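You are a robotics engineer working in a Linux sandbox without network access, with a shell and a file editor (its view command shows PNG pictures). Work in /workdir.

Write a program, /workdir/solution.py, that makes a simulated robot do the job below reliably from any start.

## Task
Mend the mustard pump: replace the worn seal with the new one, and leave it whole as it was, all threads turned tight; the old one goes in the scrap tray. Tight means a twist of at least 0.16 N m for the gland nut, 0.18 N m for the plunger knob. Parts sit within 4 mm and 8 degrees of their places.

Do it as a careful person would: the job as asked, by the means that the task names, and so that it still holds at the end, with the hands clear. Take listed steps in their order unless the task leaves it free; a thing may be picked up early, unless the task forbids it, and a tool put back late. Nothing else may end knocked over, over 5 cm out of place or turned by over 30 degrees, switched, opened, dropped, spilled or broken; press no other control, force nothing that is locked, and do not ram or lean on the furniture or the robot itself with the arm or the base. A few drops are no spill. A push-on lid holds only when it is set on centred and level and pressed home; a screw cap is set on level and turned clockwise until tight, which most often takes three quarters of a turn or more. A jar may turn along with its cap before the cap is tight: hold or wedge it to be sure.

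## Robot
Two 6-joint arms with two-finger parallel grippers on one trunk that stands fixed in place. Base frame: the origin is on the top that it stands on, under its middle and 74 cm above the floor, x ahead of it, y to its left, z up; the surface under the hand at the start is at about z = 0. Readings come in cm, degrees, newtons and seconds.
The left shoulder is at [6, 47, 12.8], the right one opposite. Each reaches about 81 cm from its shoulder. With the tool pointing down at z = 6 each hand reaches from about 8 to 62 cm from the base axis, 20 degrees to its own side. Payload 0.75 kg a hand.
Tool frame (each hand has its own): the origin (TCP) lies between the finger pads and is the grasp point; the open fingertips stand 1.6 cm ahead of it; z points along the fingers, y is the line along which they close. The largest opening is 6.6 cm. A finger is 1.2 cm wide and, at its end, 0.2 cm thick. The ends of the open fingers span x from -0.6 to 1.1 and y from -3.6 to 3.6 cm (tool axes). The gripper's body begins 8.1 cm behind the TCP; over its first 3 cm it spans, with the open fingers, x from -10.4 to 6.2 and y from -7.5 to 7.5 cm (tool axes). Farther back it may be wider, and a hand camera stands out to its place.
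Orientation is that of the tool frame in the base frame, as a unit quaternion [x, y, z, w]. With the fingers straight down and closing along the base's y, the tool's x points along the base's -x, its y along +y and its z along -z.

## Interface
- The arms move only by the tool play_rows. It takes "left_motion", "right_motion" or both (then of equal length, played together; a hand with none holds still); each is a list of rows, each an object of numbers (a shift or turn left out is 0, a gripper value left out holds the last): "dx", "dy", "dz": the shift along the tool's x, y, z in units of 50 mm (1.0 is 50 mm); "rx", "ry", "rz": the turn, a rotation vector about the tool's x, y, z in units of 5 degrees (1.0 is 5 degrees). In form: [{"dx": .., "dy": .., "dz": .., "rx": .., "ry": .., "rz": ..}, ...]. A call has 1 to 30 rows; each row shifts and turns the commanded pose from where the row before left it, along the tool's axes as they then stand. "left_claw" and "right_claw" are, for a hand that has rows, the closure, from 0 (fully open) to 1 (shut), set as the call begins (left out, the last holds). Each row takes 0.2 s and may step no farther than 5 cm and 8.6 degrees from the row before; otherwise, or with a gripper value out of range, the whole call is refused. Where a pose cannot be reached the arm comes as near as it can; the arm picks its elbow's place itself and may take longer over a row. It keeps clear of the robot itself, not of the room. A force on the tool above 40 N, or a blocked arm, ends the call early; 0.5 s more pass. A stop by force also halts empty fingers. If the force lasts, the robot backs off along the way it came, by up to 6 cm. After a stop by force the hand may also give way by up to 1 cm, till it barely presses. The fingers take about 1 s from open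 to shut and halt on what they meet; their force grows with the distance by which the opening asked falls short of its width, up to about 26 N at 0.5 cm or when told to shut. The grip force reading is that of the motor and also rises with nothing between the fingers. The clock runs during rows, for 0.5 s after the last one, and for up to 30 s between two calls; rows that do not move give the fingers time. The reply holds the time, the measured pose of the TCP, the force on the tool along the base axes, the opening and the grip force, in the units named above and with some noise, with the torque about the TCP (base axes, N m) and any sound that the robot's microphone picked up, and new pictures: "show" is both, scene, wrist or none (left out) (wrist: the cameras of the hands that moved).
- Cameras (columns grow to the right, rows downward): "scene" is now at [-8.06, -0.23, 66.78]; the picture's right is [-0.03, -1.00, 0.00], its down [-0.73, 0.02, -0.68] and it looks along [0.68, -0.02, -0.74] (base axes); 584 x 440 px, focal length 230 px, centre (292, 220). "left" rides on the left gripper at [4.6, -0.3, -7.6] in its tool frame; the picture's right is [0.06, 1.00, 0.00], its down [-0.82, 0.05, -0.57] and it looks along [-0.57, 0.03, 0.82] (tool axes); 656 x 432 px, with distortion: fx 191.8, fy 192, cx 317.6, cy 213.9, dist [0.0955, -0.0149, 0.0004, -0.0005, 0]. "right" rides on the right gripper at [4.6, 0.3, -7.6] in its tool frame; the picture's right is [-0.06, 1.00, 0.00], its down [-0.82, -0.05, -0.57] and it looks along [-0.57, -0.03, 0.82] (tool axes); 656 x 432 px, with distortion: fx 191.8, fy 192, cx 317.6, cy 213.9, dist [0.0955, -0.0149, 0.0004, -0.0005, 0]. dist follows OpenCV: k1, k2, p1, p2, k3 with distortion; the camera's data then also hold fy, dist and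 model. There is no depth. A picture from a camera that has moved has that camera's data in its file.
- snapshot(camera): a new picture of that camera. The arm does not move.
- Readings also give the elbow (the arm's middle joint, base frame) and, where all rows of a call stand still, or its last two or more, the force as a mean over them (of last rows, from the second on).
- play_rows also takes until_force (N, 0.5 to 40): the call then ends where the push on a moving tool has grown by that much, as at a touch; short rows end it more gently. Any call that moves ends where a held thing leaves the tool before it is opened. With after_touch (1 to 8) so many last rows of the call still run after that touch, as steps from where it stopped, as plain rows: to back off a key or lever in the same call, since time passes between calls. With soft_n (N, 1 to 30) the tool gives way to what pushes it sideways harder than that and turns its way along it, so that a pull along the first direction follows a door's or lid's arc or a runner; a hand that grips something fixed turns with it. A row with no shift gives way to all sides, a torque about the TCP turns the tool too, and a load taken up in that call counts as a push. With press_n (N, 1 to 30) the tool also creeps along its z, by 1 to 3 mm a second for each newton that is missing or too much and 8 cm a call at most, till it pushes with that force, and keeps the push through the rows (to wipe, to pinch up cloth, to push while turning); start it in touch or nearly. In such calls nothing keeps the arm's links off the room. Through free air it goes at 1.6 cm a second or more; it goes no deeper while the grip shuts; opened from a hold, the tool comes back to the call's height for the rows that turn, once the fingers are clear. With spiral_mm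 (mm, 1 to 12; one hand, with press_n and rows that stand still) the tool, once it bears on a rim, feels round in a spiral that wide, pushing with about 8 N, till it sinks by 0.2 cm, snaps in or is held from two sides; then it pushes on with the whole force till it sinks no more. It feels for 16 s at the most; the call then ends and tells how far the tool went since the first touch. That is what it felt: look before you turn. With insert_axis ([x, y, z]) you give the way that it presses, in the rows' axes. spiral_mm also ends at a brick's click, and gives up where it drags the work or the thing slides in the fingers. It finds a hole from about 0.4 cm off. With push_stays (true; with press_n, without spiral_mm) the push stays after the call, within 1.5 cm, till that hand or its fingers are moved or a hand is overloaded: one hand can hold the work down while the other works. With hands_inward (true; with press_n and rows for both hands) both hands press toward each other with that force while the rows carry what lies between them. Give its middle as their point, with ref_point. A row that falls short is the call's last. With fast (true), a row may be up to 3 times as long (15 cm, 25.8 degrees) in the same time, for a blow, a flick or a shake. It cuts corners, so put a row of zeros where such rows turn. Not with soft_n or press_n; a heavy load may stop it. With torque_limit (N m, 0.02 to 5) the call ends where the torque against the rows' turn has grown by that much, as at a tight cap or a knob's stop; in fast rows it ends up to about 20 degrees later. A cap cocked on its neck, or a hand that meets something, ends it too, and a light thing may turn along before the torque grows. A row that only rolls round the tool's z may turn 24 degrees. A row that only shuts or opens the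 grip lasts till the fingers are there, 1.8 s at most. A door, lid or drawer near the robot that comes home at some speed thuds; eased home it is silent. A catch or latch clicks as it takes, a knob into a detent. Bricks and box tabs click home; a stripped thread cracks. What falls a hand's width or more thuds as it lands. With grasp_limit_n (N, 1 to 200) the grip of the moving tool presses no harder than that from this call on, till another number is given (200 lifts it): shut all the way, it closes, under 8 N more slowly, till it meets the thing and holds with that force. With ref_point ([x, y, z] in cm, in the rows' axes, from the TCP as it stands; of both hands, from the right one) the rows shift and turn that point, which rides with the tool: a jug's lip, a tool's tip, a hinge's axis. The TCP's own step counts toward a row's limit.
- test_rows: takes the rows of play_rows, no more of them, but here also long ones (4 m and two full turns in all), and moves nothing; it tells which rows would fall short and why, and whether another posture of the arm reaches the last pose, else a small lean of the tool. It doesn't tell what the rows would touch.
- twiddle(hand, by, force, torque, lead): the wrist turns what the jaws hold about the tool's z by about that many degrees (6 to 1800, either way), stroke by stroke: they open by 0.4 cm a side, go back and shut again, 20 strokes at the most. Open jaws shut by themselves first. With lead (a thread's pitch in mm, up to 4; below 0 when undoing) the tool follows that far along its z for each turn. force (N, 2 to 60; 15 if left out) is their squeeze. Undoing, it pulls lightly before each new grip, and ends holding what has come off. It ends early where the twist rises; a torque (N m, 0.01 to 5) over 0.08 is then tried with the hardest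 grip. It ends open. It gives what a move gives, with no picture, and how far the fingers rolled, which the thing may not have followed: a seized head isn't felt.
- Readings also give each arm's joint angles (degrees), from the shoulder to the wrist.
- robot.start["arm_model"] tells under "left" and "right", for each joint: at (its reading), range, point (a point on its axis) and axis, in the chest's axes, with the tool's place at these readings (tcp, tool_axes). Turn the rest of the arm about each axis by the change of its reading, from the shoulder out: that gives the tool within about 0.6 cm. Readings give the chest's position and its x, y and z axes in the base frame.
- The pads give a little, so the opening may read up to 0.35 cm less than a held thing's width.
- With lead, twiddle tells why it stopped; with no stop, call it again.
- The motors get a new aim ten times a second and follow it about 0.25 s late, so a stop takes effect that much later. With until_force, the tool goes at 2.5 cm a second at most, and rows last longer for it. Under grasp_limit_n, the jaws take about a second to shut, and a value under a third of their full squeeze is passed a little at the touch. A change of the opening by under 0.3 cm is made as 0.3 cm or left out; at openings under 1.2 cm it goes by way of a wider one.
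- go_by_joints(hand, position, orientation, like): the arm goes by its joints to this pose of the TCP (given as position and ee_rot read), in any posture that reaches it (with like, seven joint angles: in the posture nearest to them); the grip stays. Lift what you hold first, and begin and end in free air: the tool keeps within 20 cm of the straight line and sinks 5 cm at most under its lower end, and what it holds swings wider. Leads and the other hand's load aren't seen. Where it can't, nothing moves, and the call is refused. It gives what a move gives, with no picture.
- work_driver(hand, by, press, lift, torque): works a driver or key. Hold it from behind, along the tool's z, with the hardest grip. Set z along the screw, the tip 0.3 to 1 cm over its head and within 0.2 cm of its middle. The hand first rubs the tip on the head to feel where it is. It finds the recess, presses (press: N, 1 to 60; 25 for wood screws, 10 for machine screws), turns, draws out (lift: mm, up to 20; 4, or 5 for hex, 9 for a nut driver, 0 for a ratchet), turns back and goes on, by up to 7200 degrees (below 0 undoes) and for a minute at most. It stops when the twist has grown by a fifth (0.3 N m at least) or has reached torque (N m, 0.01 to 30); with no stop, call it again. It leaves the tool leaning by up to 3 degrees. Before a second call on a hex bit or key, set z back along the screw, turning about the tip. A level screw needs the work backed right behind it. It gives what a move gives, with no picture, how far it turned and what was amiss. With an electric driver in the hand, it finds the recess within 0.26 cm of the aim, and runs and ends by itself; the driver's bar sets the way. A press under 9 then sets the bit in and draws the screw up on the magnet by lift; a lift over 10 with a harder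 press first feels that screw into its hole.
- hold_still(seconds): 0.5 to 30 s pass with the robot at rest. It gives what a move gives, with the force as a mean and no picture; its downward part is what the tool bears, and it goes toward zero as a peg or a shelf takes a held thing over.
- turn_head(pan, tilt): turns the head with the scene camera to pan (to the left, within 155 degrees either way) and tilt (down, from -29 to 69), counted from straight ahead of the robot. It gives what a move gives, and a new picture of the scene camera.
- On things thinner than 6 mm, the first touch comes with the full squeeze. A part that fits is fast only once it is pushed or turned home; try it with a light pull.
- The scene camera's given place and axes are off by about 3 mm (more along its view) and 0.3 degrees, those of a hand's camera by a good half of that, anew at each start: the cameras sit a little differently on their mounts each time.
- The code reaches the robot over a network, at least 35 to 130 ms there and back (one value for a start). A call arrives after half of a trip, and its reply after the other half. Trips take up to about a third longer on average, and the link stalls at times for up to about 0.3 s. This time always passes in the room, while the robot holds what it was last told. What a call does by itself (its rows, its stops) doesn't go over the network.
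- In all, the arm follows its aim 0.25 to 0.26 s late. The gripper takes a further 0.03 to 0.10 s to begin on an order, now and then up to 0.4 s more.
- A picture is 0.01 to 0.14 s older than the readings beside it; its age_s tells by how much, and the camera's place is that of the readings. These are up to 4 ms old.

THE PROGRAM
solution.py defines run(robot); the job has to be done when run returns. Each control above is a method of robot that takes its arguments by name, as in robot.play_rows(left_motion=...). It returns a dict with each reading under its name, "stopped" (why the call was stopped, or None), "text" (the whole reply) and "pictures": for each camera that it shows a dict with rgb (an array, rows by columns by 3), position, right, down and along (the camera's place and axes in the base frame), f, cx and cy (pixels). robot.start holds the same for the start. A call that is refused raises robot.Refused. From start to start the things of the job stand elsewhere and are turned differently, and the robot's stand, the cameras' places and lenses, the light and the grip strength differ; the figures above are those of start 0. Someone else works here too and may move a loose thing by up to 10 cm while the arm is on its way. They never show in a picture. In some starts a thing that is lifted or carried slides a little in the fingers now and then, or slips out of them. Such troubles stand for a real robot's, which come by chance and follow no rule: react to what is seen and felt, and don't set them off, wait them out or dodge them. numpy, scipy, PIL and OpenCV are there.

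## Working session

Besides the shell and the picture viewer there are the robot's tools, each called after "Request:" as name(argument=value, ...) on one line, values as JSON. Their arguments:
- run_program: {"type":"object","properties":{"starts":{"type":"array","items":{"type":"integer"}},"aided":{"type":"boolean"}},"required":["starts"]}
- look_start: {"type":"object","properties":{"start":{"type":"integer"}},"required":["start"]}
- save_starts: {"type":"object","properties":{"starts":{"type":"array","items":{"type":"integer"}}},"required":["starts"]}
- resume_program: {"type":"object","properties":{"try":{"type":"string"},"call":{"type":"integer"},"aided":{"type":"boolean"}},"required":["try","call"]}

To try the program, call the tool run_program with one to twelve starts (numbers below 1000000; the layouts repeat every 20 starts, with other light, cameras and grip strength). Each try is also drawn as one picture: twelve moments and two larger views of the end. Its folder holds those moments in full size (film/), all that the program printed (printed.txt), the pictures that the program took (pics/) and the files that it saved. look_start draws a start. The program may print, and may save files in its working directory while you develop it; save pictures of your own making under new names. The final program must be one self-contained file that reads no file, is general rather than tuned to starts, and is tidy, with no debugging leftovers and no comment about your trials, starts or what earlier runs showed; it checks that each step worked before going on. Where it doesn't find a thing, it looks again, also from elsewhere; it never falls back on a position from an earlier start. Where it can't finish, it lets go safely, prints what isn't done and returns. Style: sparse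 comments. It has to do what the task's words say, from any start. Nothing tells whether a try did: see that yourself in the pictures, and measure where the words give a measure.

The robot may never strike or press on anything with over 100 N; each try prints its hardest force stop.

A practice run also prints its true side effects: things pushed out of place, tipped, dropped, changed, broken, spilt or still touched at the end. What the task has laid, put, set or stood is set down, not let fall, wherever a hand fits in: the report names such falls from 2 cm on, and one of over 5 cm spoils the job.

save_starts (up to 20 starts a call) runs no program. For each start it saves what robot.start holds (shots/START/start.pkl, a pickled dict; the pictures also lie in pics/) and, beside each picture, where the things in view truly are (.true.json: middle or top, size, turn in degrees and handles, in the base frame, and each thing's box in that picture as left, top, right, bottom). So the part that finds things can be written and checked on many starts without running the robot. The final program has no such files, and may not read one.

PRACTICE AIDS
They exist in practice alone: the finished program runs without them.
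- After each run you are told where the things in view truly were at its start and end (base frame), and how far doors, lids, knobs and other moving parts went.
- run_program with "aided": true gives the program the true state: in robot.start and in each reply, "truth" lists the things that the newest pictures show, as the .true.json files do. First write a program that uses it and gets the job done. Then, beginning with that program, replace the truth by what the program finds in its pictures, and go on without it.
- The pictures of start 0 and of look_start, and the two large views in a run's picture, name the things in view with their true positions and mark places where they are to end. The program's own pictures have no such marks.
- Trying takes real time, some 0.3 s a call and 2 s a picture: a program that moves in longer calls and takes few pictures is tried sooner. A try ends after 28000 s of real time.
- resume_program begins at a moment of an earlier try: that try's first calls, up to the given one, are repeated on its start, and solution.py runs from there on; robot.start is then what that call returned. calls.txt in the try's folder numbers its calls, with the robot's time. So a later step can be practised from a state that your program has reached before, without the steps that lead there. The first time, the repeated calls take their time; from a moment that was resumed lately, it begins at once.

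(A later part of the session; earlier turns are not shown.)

View /tmp/m.png

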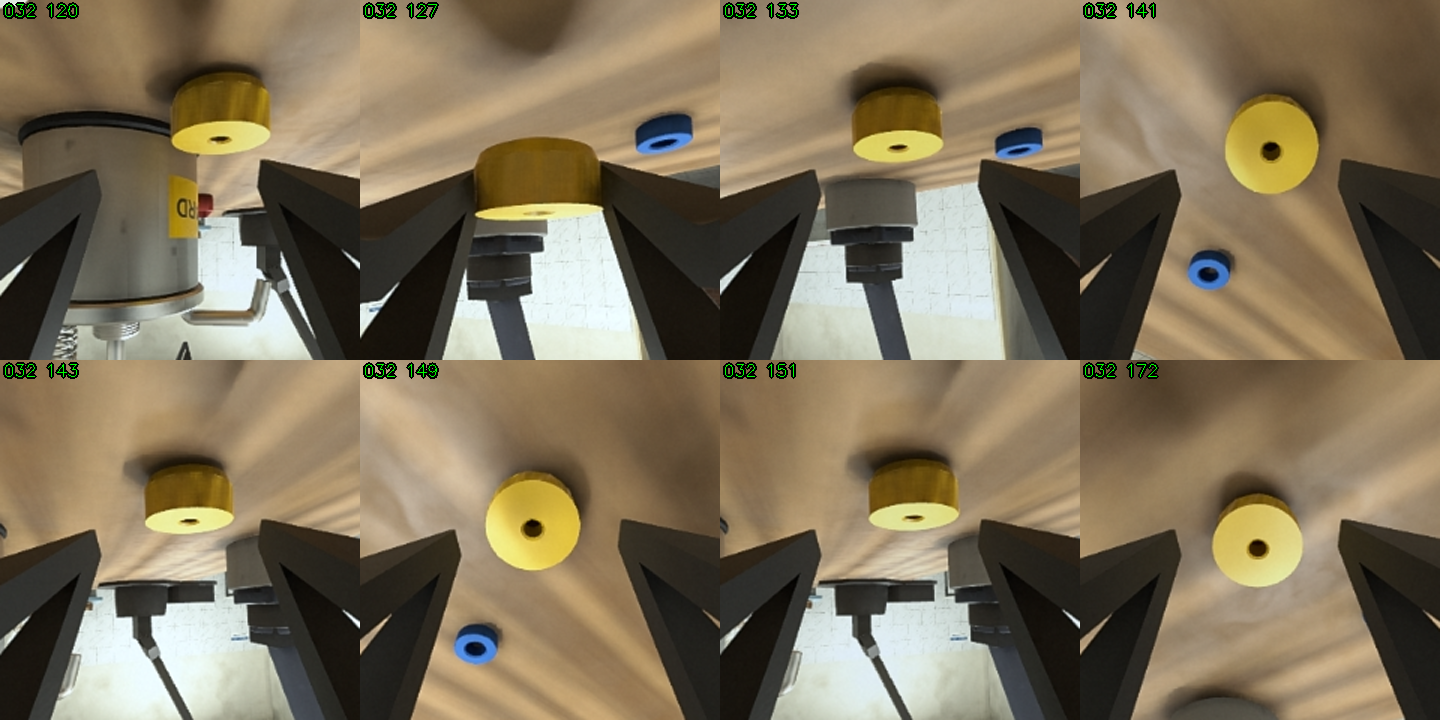

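```bash
cd /workdir && wc -l src/*.py dev/* && cat src/a_vision.py
```

```text
    329 src/a_vision.py
    274 src/b_hand.py
    103 src/c_parts.py
    129 src/d_table.py
    639 src/e_job.py
     37 dev/ba.py
     57 dev/ba2.py
    122 dev/base.py
      0 dev/cal.pkl
     46 dev/dbg.py
     26 dev/e1.py
     21 dev/e2.py
     19 dev/e3.py
     21 dev/e4.py
     18 dev/e5.py
     51 dev/e6.py
     13 dev/e7.py
     26 dev/e8.py
     41 dev/fing.py
    158 dev/fit.py
     24 dev/kin.py
      2 dev/mk.sh
     16 dev/mont.py
     17 dev/off.py
      0 dev/src_023
      6 dev/sub.py
      3 dev/sum.sh
     81 dev/trace.py
     20 dev/vis.py
     45 dev/x0.py
      9 dev/x1.py
     21 dev/x2.py
     39 dev/x3.py
      6 dev/x4.py
     17 dev/y1.py
     14 dev/y2.py
     26 dev/y3.py
     40 dev/y4.py
     38 dev/y5.py
     31 dev/y6.py
   2585 totalwc: dev/src_023: Is a directory
```

```bash
cd /workdir && cat src/b_hand.py
```

```text
JOINTS = [0, 1, 3, 4, 5, 6]
PLAY = np.array([.17, .85, .45, .22, .3, .3])  # how far friction leaves each joint behind its aim
RUN_UP = np.array([.3, .7, .9, .35, .5, 0])  # and how far each has to go to get over it
OPEN = 6.6
TIP = 1.65
FINGER_EDGE = np.array([[1.507, 1.635, -1.5], [.928, .014, 1.712], [-.08, -.01, 1.646], [-1.762, .454, -3.]])
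FINGER_HULL = np.r_[FINGER_EDGE, [[2., 3.2, -4.], [2.2, 4.5, -6.], [-2.6, .7, -5.5], [-2.6, 4.5, -5.5]]]
KEYS = ('dx', 'dy', 'dz', 'rx', 'ry', 'rz')
STILL = np.zeros((1, 6))


class Trouble(Exception):
    pass


def lattice(*spans, step):
    """Points on the faces of a box."""
    P = np.stack(np.meshgrid(*(np.linspace(a, b, int((b - a) / step) + 2) for a, b in spans)), -1).reshape(-1, 3)
    return np.unique(P[((P == P.min(0)) | (P == P.max(0))).any(1)], axis=0)


FINGER = np.r_[lattice((-.3, 1.), (0, .3), (.6, TIP), step=1.2), lattice((-1.2, 1.4), (0, 1.2), (-1.2, -.4), step=1.4),
               lattice((-2, 1.8), (.4, 2.6), (-3.4, -2.4), step=1.5), lattice((-2.6, 2.2), (.7, 4.2), (-7, -4.6), step=1.8)]
BODY = np.r_[lattice((-10.4, 6.2), (-7.5, 7.5), (-8.1, -8.1), step=1.6), lattice((-10.4, 6.2), (-7.5, 7.5), (-13, -10.5), step=3),
             lattice((-5, 6), (-5, 5), (-24, -16), step=4)]


class Hand:
    """One arm. Its poses are those of a model that is corrected by what its camera sees."""

    def __init__(self, robot, side):
        self.robot, self.side, self.sign = robot, side, 1 if side == 'left' else -1
        model, chest = robot.start['arm_model'][side], np.array([0, 0, robot.start['chest position'][2]])
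        self.q0, self.range = np.array(model['at'])[JOINTS], np.array(model['range'], float)[JOINTS]
        self.range[4, 0] = 10  # keeps the wrist from flipping
        self.points, self.axes = np.array(model['point'])[JOINTS] + chest, unit(np.array(model['axis'])[JOINTS])
        self.base = self.points[0] * FLAT
        self.p0 = np.array(model['tcp']) + chest
        self.R0 = Rotation.from_matrix(np.array(model['tool_axes']).T).as_matrix()
        self.mount = np.array([4.66, -.28 * self.sign, -7.57])
        self.mount_R = Rotation.from_euler('zyx', (90 - 4.2 * self.sign, -35, -2.42 * self.sign), degrees=True).as_matrix()
        self.fix = np.zeros(12)  # joint offsets, shift and turn of the camera
        self.sag = np.zeros(6)
        self.load, self.grip = None, None
        self.take(robot.start)
        self.along = -UP
        self.drop_aim()

    def chain(self, q):
        R, t, points, axes = np.eye(3), np.zeros(3), [], []
        for point, axis, turn in zip(self.points, self.axes, q - self.q0):
            points.append(R @ point + t)
            axes.append(R @ axis)
            Q = rot(axis * turn)
            t, R = t + R @ (point - Q @ point), R @ Q
        return R @ self.p0 + t, R @ self.R0, np.array(points), np.array(axes)

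    def pose(self, q):
        return self.chain(q + self.fix[:6])[:2]

    def jacobian(self, q):
        p, R, points, axes = self.chain(q)
        return p, R, np.vstack([np.radians(np.cross(axes, p - points).T), axes.T])

    def solve(self, p, along, roll, q):
        """Joint angles near q that put the TCP at p with the fingers pointing along; None if out of reach."""
        q = np.r_[q[:5], roll]
        for _ in range(20):
            at, R, J = self.jacobian(q + self.fix[:6])
            e = np.r_[p - at, R[:, :2].T @ np.degrees(np.cross(R[:, 2], along))]
            if abs(e).max() < 3e-3:
                return q
            J = np.vstack([J[:3], R[:, :2].T @ J[3:]])[:, :5]
            step = np.linalg.solve(J.T @ J + 1e-4 * np.eye(5), J.T @ e)
            q[:5] += step * min(1, 25 / abs(step).max())
            q[:5] = np.clip(q[:5], self.range[:5, 0] + 3, self.range[:5, 1] - 2)
        return None

    def posture(self, p, along=-UP, roll=0.):
        out = p - self.base
        yaw = self.q0[0] + self.axes[0, 2] * np.degrees(np.arctan2(out[1], out[0]) - self.heading())
        return self.solve(p, along, roll, np.array([yaw, 20, 95, 0, 70, 0]))

    def heading(self):
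        out = self.points[4] - self.base
        return np.arctan2(out[1], out[0])

    def rolled(self, q, x):
        """q with the roll that brings the tool's x nearest to x."""
        R = self.pose(q)[1]
        roll = (q[5] - self.sign * np.degrees(np.arctan2(R[:, 1] @ x, R[:, 0] @ x)) + 180) % 360 - 180
        return np.r_[q[:5], np.clip(roll, -170, 170)]

    def placed(self, p, R, near=None):
        """Posture with the TCP at p and these tool axes; None if out of reach."""
        q = self.posture(p, R[:, 2]) if near is None else self.solve(p, R[:, 2], near[5], near)
        return None if q is None else self.rolled(q, R[:, 0])

    def backed(self, q, by):
        p, R = self.pose(q)
        return self.placed(p - by * R[:, 2], R, q)

    def take(self, reply):
        self.reply = reply
        q = np.array(reply[self.side + '_joint angles'])[JOINTS]
        p, R, J = self.jacobian(q)
        read = Rotation.from_quat(reply[self.side + '_ee_rot']).as_matrix()
        Jw = J.T * np.array([100, 100, 100, 15, 15, 15.]) ** 2
        e = np.r_[reply[self.side + '_position'] - p, rotvec(read @ R.T)]
        self.q = q + np.linalg.solve(Jw @ J + 900 * np.eye(6), Jw @ e)
        self.p, self.R = self.pose(self.q)
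        self.width, self.twist = reply[self.side + '_grip_width'], reply[self.side + '_torque'][2]
        return reply

    def drop_aim(self):
        self.lag = np.zeros(6)
        self.aim = self.chain(self.q + self.sag)[:2]

    def play(self, rows, width=None, **options):
        """Plays rows of shifts (cm) and turns (degrees) along the tool's axes."""
        options[self.side + '_motion'] = [dict(zip(KEYS, (np.array(row) / 5).tolist())) for row in rows]
        if width is not None:
            options[self.side + '_claw'] = float(np.clip(1 - width / OPEN, 0, 1))
        reply = self.take(self.robot.play_rows(**options))
        for row in rows:
            p, R = self.aim
            self.aim = p + R @ row[:3], R @ rot(row[3:])
        if reply['stopped'] or 'spiral_mm' in options:
            self.drop_aim()
        if self.load and self.slipped():
            raise Trouble(f'the {self.load.name} slipped from the fingers')
        if reply['stopped'] and not {'torque_limit', 'spiral_mm'} & set(options):
            raise Trouble(f'the {self.side} arm was stopped: {reply["stopped"]}')
        return reply

    def follow(self, path, touching=False):
        """Plays a joint path, aiming ahead of each joint by its friction."""
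        lag, anchor, (p, R), rows = self.lag, self.q, self.aim, []
        for q in path:
            moves = abs(q - anchor) > .3 * PLAY
            lag, anchor = np.where(moves, PLAY * np.sign(q - anchor), lag), np.where(moves, q, anchor)
            p1, R1 = self.chain(q + lag + self.sag)[:2]
            for left in range(int(max(np.linalg.norm(p1 - p) / 4.8, np.linalg.norm(rotvec(R.T @ R1)) / 8.4)) + 1, 0, -1):
                rows.append(np.r_[R.T @ (p1 - p), rotvec(R.T @ R1)] / left)
                p, R = p + R @ rows[-1][:3], R @ rot(rows[-1][3:])
        self.along = self.pose(path[-1])[1][:, 2]
        for i in range(0, len(rows), 30):
            self.play(rows[i:i + 30])
        behind = path[-1] + lag - self.q
        self.lag = np.clip(behind, -1.5 * PLAY, 1.5 * PLAY)
        if not touching:
            self.sag = self.sag + behind - self.lag

    def line(self, q, end, step=3.):
        """Joint path from q to end, with the TCP on a straight line if that is within reach."""
        (p0, R0), (p1, R1) = self.pose(q), self.pose(end)
        swing = abs(end[5] - q[5]) + abs(end[0] - q[0]) + angle(R0[:, 2], R1[:, 2])
        n, path = int(max(np.linalg.norm(p1 - p0) / step, swing / 7)) + 1, [q]
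        for t in np.arange(1, n + 1) / n:
            along = unit(R0[:, 2] * (1 - t) + R1[:, 2] * t)
            path.append(self.solve(p0 + (p1 - p0) * t, along, q[5] + (end[5] - q[5]) * t, path[-1]))
            if path[-1] is None or abs(path[-1] - path[-2]).max() > 20:
                return list(np.linspace(q, end, max(n, int(abs(end - q).max() / 6) + 1) + 1)[1:])
        return path[1:]

    def reach(self, p, R=None):
        """Posture at p with these tool axes, or with the present ones."""
        q = self.placed(p, np.c_[self.R[:, :2], self.along] if R is None else R, self.q)
        if q is None:
            raise Trouble(f'the {self.side} hand does not reach {np.round(p, 1)}')
        return q

    def move(self, p, R=None, step=3., touching=False):
        self.follow(self.line(self.q, self.reach(p, R), step), touching)

    def settle(self, p, across, deep=.26):
        """Comes up to p from behind, correcting the aim each time, as sticking joints ignore small steps."""
        end = self.reach(p)
        back = self.reach(p - .6 * self.along) - end
        way = np.where([0, 1, 1, 0, 1, 0] * back > 0, -1, 1)
        start = end - way * np.maximum(abs(back), RUN_UP)
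        path = self.line(self.q, start, 1.5)
        for gain in (1, .6, .6, .6, .6):
            e = self.R.T @ (p - self.p)
            if np.hypot(*e[:2]) < across and abs(e[2]) < deep:
                break
            self.follow(path + [start, (start + end) / 2, end], True)
            self.sag, self.lag, path = self.sag + gain * (end - self.q), way * PLAY, [start]

    def relax(self, down=0.):
        """Aims where the hand is, so that it pulls on nothing."""
        (p, R), (p1, R1) = self.aim, self.chain(self.q + self.sag)[:2]
        self.lag = np.zeros(6)
        self.play([np.r_[R.T @ (p1 - down * UP - p), rotvec(R.T @ R1)] / 2] * 2)

    def feel(self):
        """Presses down and circles until what it holds sinks no more."""
        self.play(STILL, press_n=5, spiral_mm=3, insert_axis=(-UP @ self.aim[1]).tolist())

    def spin(self, roll):
        """Rolls the wrist alone."""
        turn = (roll - self.q[5]) * -self.sign
        n = int(abs(turn) // 23) + 1
        self.play([[0, 0, 0, 0, 0, turn / n]] * n)

    def shut(self, force):
        self.play(STILL, 0, grasp_limit_n=force)

    def open(self, width):
        self.load = None
        self.play(STILL, width)

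    def slipped(self):
        return self.width < .72 * self.grip

    def load_pose(self):
        return self.p + self.R @ self.load.held[0], self.R @ self.load.held[1]

    def outline(self, width):
        """Points on the hand and on what it holds, in the tool frame."""
        finger = FINGER + [0, width / 2, 0]
        held = [self.load.points(*self.load.held)] if self.load else []
        return np.concatenate([finger, finger * [1, -1, 1], BODY] + held)

    def camera(self, q, fix):
        p, R = self.chain(q + fix[:6])[:2]
        return R @ self.mount_R @ rot(fix[9:12]), p + R @ (self.mount + fix[6:9])

    def look(self):
        reply = self.play(STILL, show='wrist')
        view = View(reply['pictures'][self.side], *self.camera(self.q, self.fix))
        fingers = [self.p + ((FINGER_HULL + [0, self.width / 2, 0]) * [1, side, 1]) @ self.R.T for side in (-1, 1)]
        view.q, view.free = self.q, ~view.shadow(fingers, 3)
        return view

    def find_mount(self, reply):
        """Finds how the camera sits on the hand from the outline of the open fingers."""
        view = View(reply['pictures'][self.side], self.mount_R, self.mount)
        P, T = [], []
        for side in (-1, 1):
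            corners = (FINGER_EDGE + [0, OPEN / 2, 0]) * [1, side, 1]
            for a, b, n in zip(corners, corners[1:], (16, 8, 20)):
                P.append(np.linspace(a, b, n + 4)[2:-2])
                T.append(np.tile(side * (b - a), (n, 1)))
        P, T, x = np.concatenate(P), np.concatenate(T), np.zeros(3)
        for reach in (12, 10, 8, 6, 4, 3, 2, 2):
            uv = view.project(P - x)
            n = unit(view.project(P + .001 * T - x) - uv)[:, ::-1] * [-1, 1]
            offset, weight = find_edges(view, 'dark', uv, n, reach)
            x = refine(lambda x: ((view.project(P - x) - uv) * n).sum(1) - offset, x, np.full(3, .25), weight, reach / 4, 2)
        found = np.mean((abs(offset) < .7) & (weight > .3)) > .6
        self.mount = self.mount + x * found
        return found

    def calibrate(self, fits, foot):
        """Corrects the arm model so that the upright pump stands in one place in all these views."""
        def residual(x):
            out, c = [], foot + np.r_[x[12:], 0]
            for fit in fits:
                (R, t), (P, uv, n) = self.camera(fit.view.q, x), fit.points
                out.append(((fit.view.pixels((c + P @ basis(UP, t - c).T - t) @ R) - uv) * n).sum(1))
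            return np.concatenate(out)

        sigma = np.array([1.2, .8, 1.2, 2, 2, 2, .03, .03, .05, .25, .25, .25, .5, .5])
        x = refine(residual, np.zeros(14), sigma, .3, 30)
        x = refine(residual, x, sigma, .3, 1)
        self.misfit = np.mean(abs(residual(x)) > 1.5)
        if self.misfit > .15:
            raise Trouble('the views of the pump do not agree')
        self.fix = x[:12]
        self.p, self.R = self.pose(self.q)
        return foot + np.r_[x[12:], 0]
```

```bash
cd /workdir && cat src/c_parts.py
```

```text
LID_Z, ROD_TOP = 10.4, 20.8
JAR = Shape([(5.7, 0, 10)], [('near', 5.7, 0, 'dark')])
LID = Shape([(6, -.5, 0)], [('far', 6, 0, 'grey')])
NUT_TOP = Shape([(2.15, 0, 4.)], [('all', 2.14, 4., 'dark')])
KNOB_TOP = Shape([(2.05, 0, 1.7), (1.89, 1.7, 2.02)],
                 [('back', 1.89, 2.02, 'yellow'), ('far', 2.05, 1.7, 'yellow'), ('near', 2.05, .04, 'yellow'),
                  ('side', 2.05, (0, 1.7), 'yellow')])
KNOB = Shape([(2.05, 0, 1.48), (1.8, 1.48, 1.9)],
             [('top', 1.8, 1.9, 'yellow'), ('top', 2.05, 1.48, 'yellow'), ('bottom', 2.05, 0, 'yellow'),
              ('side', 2.05, (0, 1.48), 'yellow')], .07)


def cylinder(r, h, channel, rough=.07):
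    return Shape([(r, 0, h)], [('top', r, h, channel), ('bottom', r, 0, channel), ('side', r, (0, h), channel)], rough)


def by_ends(axis):
    return abs(axis[1]) > .7


def squared(axis):
    """An axis in the tool frame as the flat fingers leave it."""
    return unit(axis * ([0, 1, 0] if by_ends(axis) else [1, 0, 1]))


class Part:
    """A part of the pump, whose foot belongs at the height seat."""
    pitch, force = 0., 10

    def __init__(self, name, shape, colour, seat, fill=.2):
        self.name, self.shape, self.colour, self.seat, self.free = name, shape, colour, seat, seat
        self.fill = fill  # how well its colour has to match its outline
        self.radius, self.height, self.width = shape.radius, shape.height, 2 * shape.radius - .07
        self.hold = 2.6 if self.height > 3 else 1.9  # height of the TCP above its foot
        self.level = seat  # None while it is off the pump
        self.centre, self.axis = None, UP  # where it was last seen off the pump
        self.held = None  # its centre and axis in the tool frame

    def points(self, centre, axis, margin=0.):
        return rims(self.radius + margin, -self.height / 2 - margin, self.height / 2 + margin, centre, axis)

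    def rise(self, axis):
        """Height of its centre above what it rests on."""
        return self.height / 2 * abs(axis[2]) + self.radius * np.hypot(axis[0], axis[1])

    def span(self, axis):
        """Its size between the fingers, if its axis in the tool frame is this."""
        return self.height if by_ends(axis) else self.width

    def slant(self, axis):
        """The lean of the tool that stands it upright, if its axis in the tool frame is this."""
        turn = 90 if by_ends(axis) else np.degrees(np.arctan2(axis[0], -axis[2]))
        return turn if self.pitch else (turn + 90) % 180 - 90

    def way_up(self, view, centre, axis):
        return axis if axis[2] >= 0 else -axis

    def fit(self, view, centre, axis, **options):
        """Its centre and axis from a guess at them, and the share of its outline that is seen there."""
        fit = Fit(view, [self.shape], centre - axis * self.height / 2, axis, **options)
        return fit.at(self.height / 2), fit.axis, fit.share[0] * min(1, fit.count[0] / 15)

    def locate(self, view, near, floor):
        """Finds how it stands or lies near a place; False if it is not there."""
        patch = view.mask(self.colour) & view.shadow([rims(self.radius + 2, -2, 2, near)])

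        def rest(axis, search):
            centre, lying = view.on_plane(view.project(near), floor + self.rise(axis))[0], abs(axis[2]) < .1
            centre, axis, share = self.fit(view, centre, axis, shift=np.array([.6, .6, .1]), tilt=6 if lying else .5, search=search)
            body = view.shadow([self.points(centre, axis)]) & view.free
            overlap = (body & patch).sum() / ((body | patch).sum() + 1)
            score = (share + overlap - .05 * lying) * (share > .42 and overlap > self.fill)
            return score, centre, unit(axis * FLAT) if lying else UP * np.sign(axis[2])

        poses = [rest(self.axis, 12)]
        for search, enough in ((12, 1.5), (30, 1.2)):
            if max(pose[0] for pose in poses) < enough:
                poses += [rest(axis, search) for axis in [UP, -UP] + [heading(turn) for turn in range(0, 360, 24)]]
        score, centre, axis = max(poses, key=lambda pose: pose[0])
        self.score = score
        if score:
            self.centre, self.axis = centre, self.way_up(view, centre, axis if axis @ self.axis > -.5 else -axis)
        return score > 0


class Screwed(Part):
    """A part that comes off its thread at the height free; bore is the radius of the hole in its foot."""
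    force = 20

    def __init__(self, name, shape, colour, seat, free, pitch, tight, bore, from_above):
        super().__init__(name, shape, colour, seat, .35)
        self.free, self.pitch, self.tight, self.bore, self.from_above = free, pitch, tight, bore, from_above

    def way_up(self, view, centre, axis):
        """Tells top from foot by the dark bore, if an end faces the camera."""
        out = axis * np.sign(axis @ (view.t - centre))
        end = centre + out * self.height / 2
        inner, outer = (view.values(view.rgb.sum(2), np.concatenate([rims(r, 0, 0, end, out) for r in radii]))
                        for radii in (self.bore * np.array([.55, .7, .85]), self.bore + np.array([.25, .35])))
        if angle(out, unit(view.t - end)) > 55 or min(len(inner), len(outer)) < 30:
            return axis
        self.ratio = np.percentile(inner, 25) / np.median(outer)
        return -out if np.percentile(inner, 25) < .7 * np.median(outer) else out
```

```bash
cd /workdir && cat src/d_table.py
```

```text
def disc(r):
    return cv2.getStructuringElement(cv2.MORPH_ELLIPSE, (2 * int(r / CELL) + 1,) * 2)


def distance(cells):
    return CELL * (distance_transform_edt(~cells) - distance_transform_edt(cells))


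def sample(field, P):
    return map_coordinates(field, ((np.atleast_2d(P) - GROUND[0, 0])[:, :2] / CELL).T, order=1, mode='nearest')


def from_above(view, mask, z=0.):
    return cv2.remap(mask.astype(np.uint8), view.project(GROUND + z * UP).astype(np.float32), None, cv2.INTER_NEAREST)


def beside(across, above):
    """Distance from an upright body, from the distances to its side and to its top."""
    return np.hypot(np.maximum(across, 0), np.maximum(above, 0)) + np.minimum(np.maximum(across, above), 0)


class Plate:
    """A flat oblong thing on the table."""

    def __init__(self, colour, length, width, top):
        self.colour, self.size, self.top = colour, np.array([length, width]), top
        self.middle, self.axes = np.full(3, 1e3), np.eye(3)

    def find(self, view):
        _, labels, stats, _ = cv2.connectedComponentsWithStats(view.mask(self.colour).astype(np.uint8))
        for i in np.argsort(-stats[1:, 4])[:20] + 1:
            P = view.on_plane(np.argwhere(labels == i)[:, ::-1], .8 * self.top)[:, :2].astype(np.float32)
            middle, sides, turn = cv2.minAreaRect(P)
            oblong = cv2.contourArea(cv2.convexHull(P)) > .85 * np.prod(sides)
            if oblong and (abs(np.sort(sides)[::-1] / self.size - 1) < .2).all():
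                self.middle, self.axes = np.r_[middle, 0], rot((turn + 90 * (sides[0] < sides[1])) * UP)
                return True
        return False

    def inside(self, P):
        return (self.size / 2 - abs((P - self.middle) @ self.axes)[..., :2]).min(-1)


class Table:
    """What stands on the table and where there is room."""

    def __init__(self):
        self.pump, self.spout, self.first = None, None, None
        self.tall, self.bare, self.unsure = None, None, None  # maps of distances
        self.tray, self.board = Plate('red', 15, 11, 2.5), Plate('white', 7, 7, .8)

    def pump_bodies(self):
        bodies = [rims(6.3, 0, LID_Z + .3, self.pump), rims(2.5, LID_Z, ROD_TOP + 1.6, self.pump)]
        if self.spout is not None:
            bodies.append(rims(1, 4, 11.3, self.pump + 12 * UP, self.spout))
        return bodies

    def find_pump(self, view):
        """Finds the pump by its lid, a grey disc with bare table around it."""
        inner, outer = disc(5.5).astype(np.float32), disc(8.5) - np.pad(disc(6.5), int(2 / CELL)).astype(np.float32)
        steel = from_above(view, view.mask('steel'), LID_Z).astype(np.float32)
        wood = from_above(view, view.mask('wood'), LID_Z).astype(np.float32)
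        score = cv2.filter2D(steel, -1, inner / inner.sum()) * cv2.filter2D(wood, -1, outer / outer.sum())
        score *= (GROUND[..., 0] > 8) & (abs(GROUND[..., 1]) < 40)
        foot = GROUND[np.unravel_index(score.argmax(), score.shape)]
        if score.max() < .3:
            return False
        foot = Fit(view, [JAR, LID], foot, UP, [0, LID_Z], np.array([.7, .7, .1]), .1).foot * FLAT
        if self.spout is not None and np.linalg.norm(foot - self.pump) > 2.5:
            self.spout = None
        self.pump = foot
        return True

    def find_spout(self, views):
        turns = np.radians(np.arange(0, 360, 2))
        ways = np.c_[np.cos(turns), np.sin(turns), 0 * turns]
        score = np.zeros(len(ways))
        for view in views:
            for r in (6.5, 7.5, 8.5, 9.5):
                for side, weight in ((0, 2), (1, -1), (-1, -1)):
                    uv = view.project(self.pump + r * ways + side * np.cross(UP, ways) + 12.6 * UP)
                    u, v = np.clip(uv.round().astype(int), 0, [view.w - 1, view.h - 1]).T
                    score += weight * np.where(view.sees(uv), view.mask('grey')[v, u], .5)
        self.spout = ways[score.argmax()]

    def map(self, view):
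        """Whatever is not bare table is taken to be tall if it is large; a lost part is where it has changed or is hidden."""
        self.first = self.first or view
        view.compare(self.first)
        wood, red = from_above(view, view.mask('wood')), from_above(view, view.mask('red'))
        behind = from_above(view, view.shadow(self.pump_bodies(), 1))
        taken = 1 - cv2.morphologyEx(wood, cv2.MORPH_CLOSE, disc(.5))
        other = cv2.morphologyEx(taken & ~behind & ~cv2.dilate(red, disc(2)) & 1, cv2.MORPH_CLOSE, disc(1))
        tall = (cv2.dilate(cv2.morphologyEx(other, cv2.MORPH_OPEN, disc(4.5)), disc(3)) & other) > 0
        self.tall, self.bare = distance(tall), distance((taken | behind) > 0)
        self.unsure = distance((from_above(view, view.changed) | behind) > 0)

    def floor(self, p):
        if np.linalg.norm((p - self.pump) * FLAT) < 5.7:
            return LID_Z
        return .4 if self.tray.inside(p) > 0 else self.board.top * (self.board.inside(p) > 0)

    def shows_tray(self, view, p):
        """Whether the tray's floor is seen on all sides of p."""
        red = view.values(view.mask('red'), rims(2.3, .4, .4, p * FLAT))
        return len(red) > 6 and red.mean() > .6

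    def clearance(self, P, parts=()):
        """Distance of each point from the nearest thing."""
        Q, z = P - self.pump, P[:, 2]
        r = np.hypot(Q[:, 0], Q[:, 1])
        gaps = [beside(sample(self.tall, P), z - 27), beside(r - 6, z - LID_Z), beside(r - 1.6, z - 12.7),
                beside(r - .6, z - ROD_TOP), beside(abs(self.tray.inside(P) - .3) - .3, z - self.tray.top),
                beside(-self.board.inside(P), z - self.board.top),
                beside(np.linalg.norm((P - self.board.middle) * FLAT, axis=1) - .4, z - 1.6)]
        if self.spout is None:
            gaps.append(beside(r - 11, z - 13.2))
        else:
            gaps.append(beside(np.linalg.norm(Q * FLAT - np.clip(Q @ self.spout, 4, 10.2)[:, None] * self.spout, axis=1) - .6,
                               np.maximum(z - 13.2, 8.5 - z)))
        for part in parts:
            if part.level is not None:
                gaps.append(beside(r - part.radius, z - part.level - part.height))
            elif part.centre is not None:
                reach = np.hypot(part.radius, part.height / 2)
                gaps.append(np.linalg.norm(P - part.centre, axis=1) - reach)
        return np.min(gaps, 0)
```

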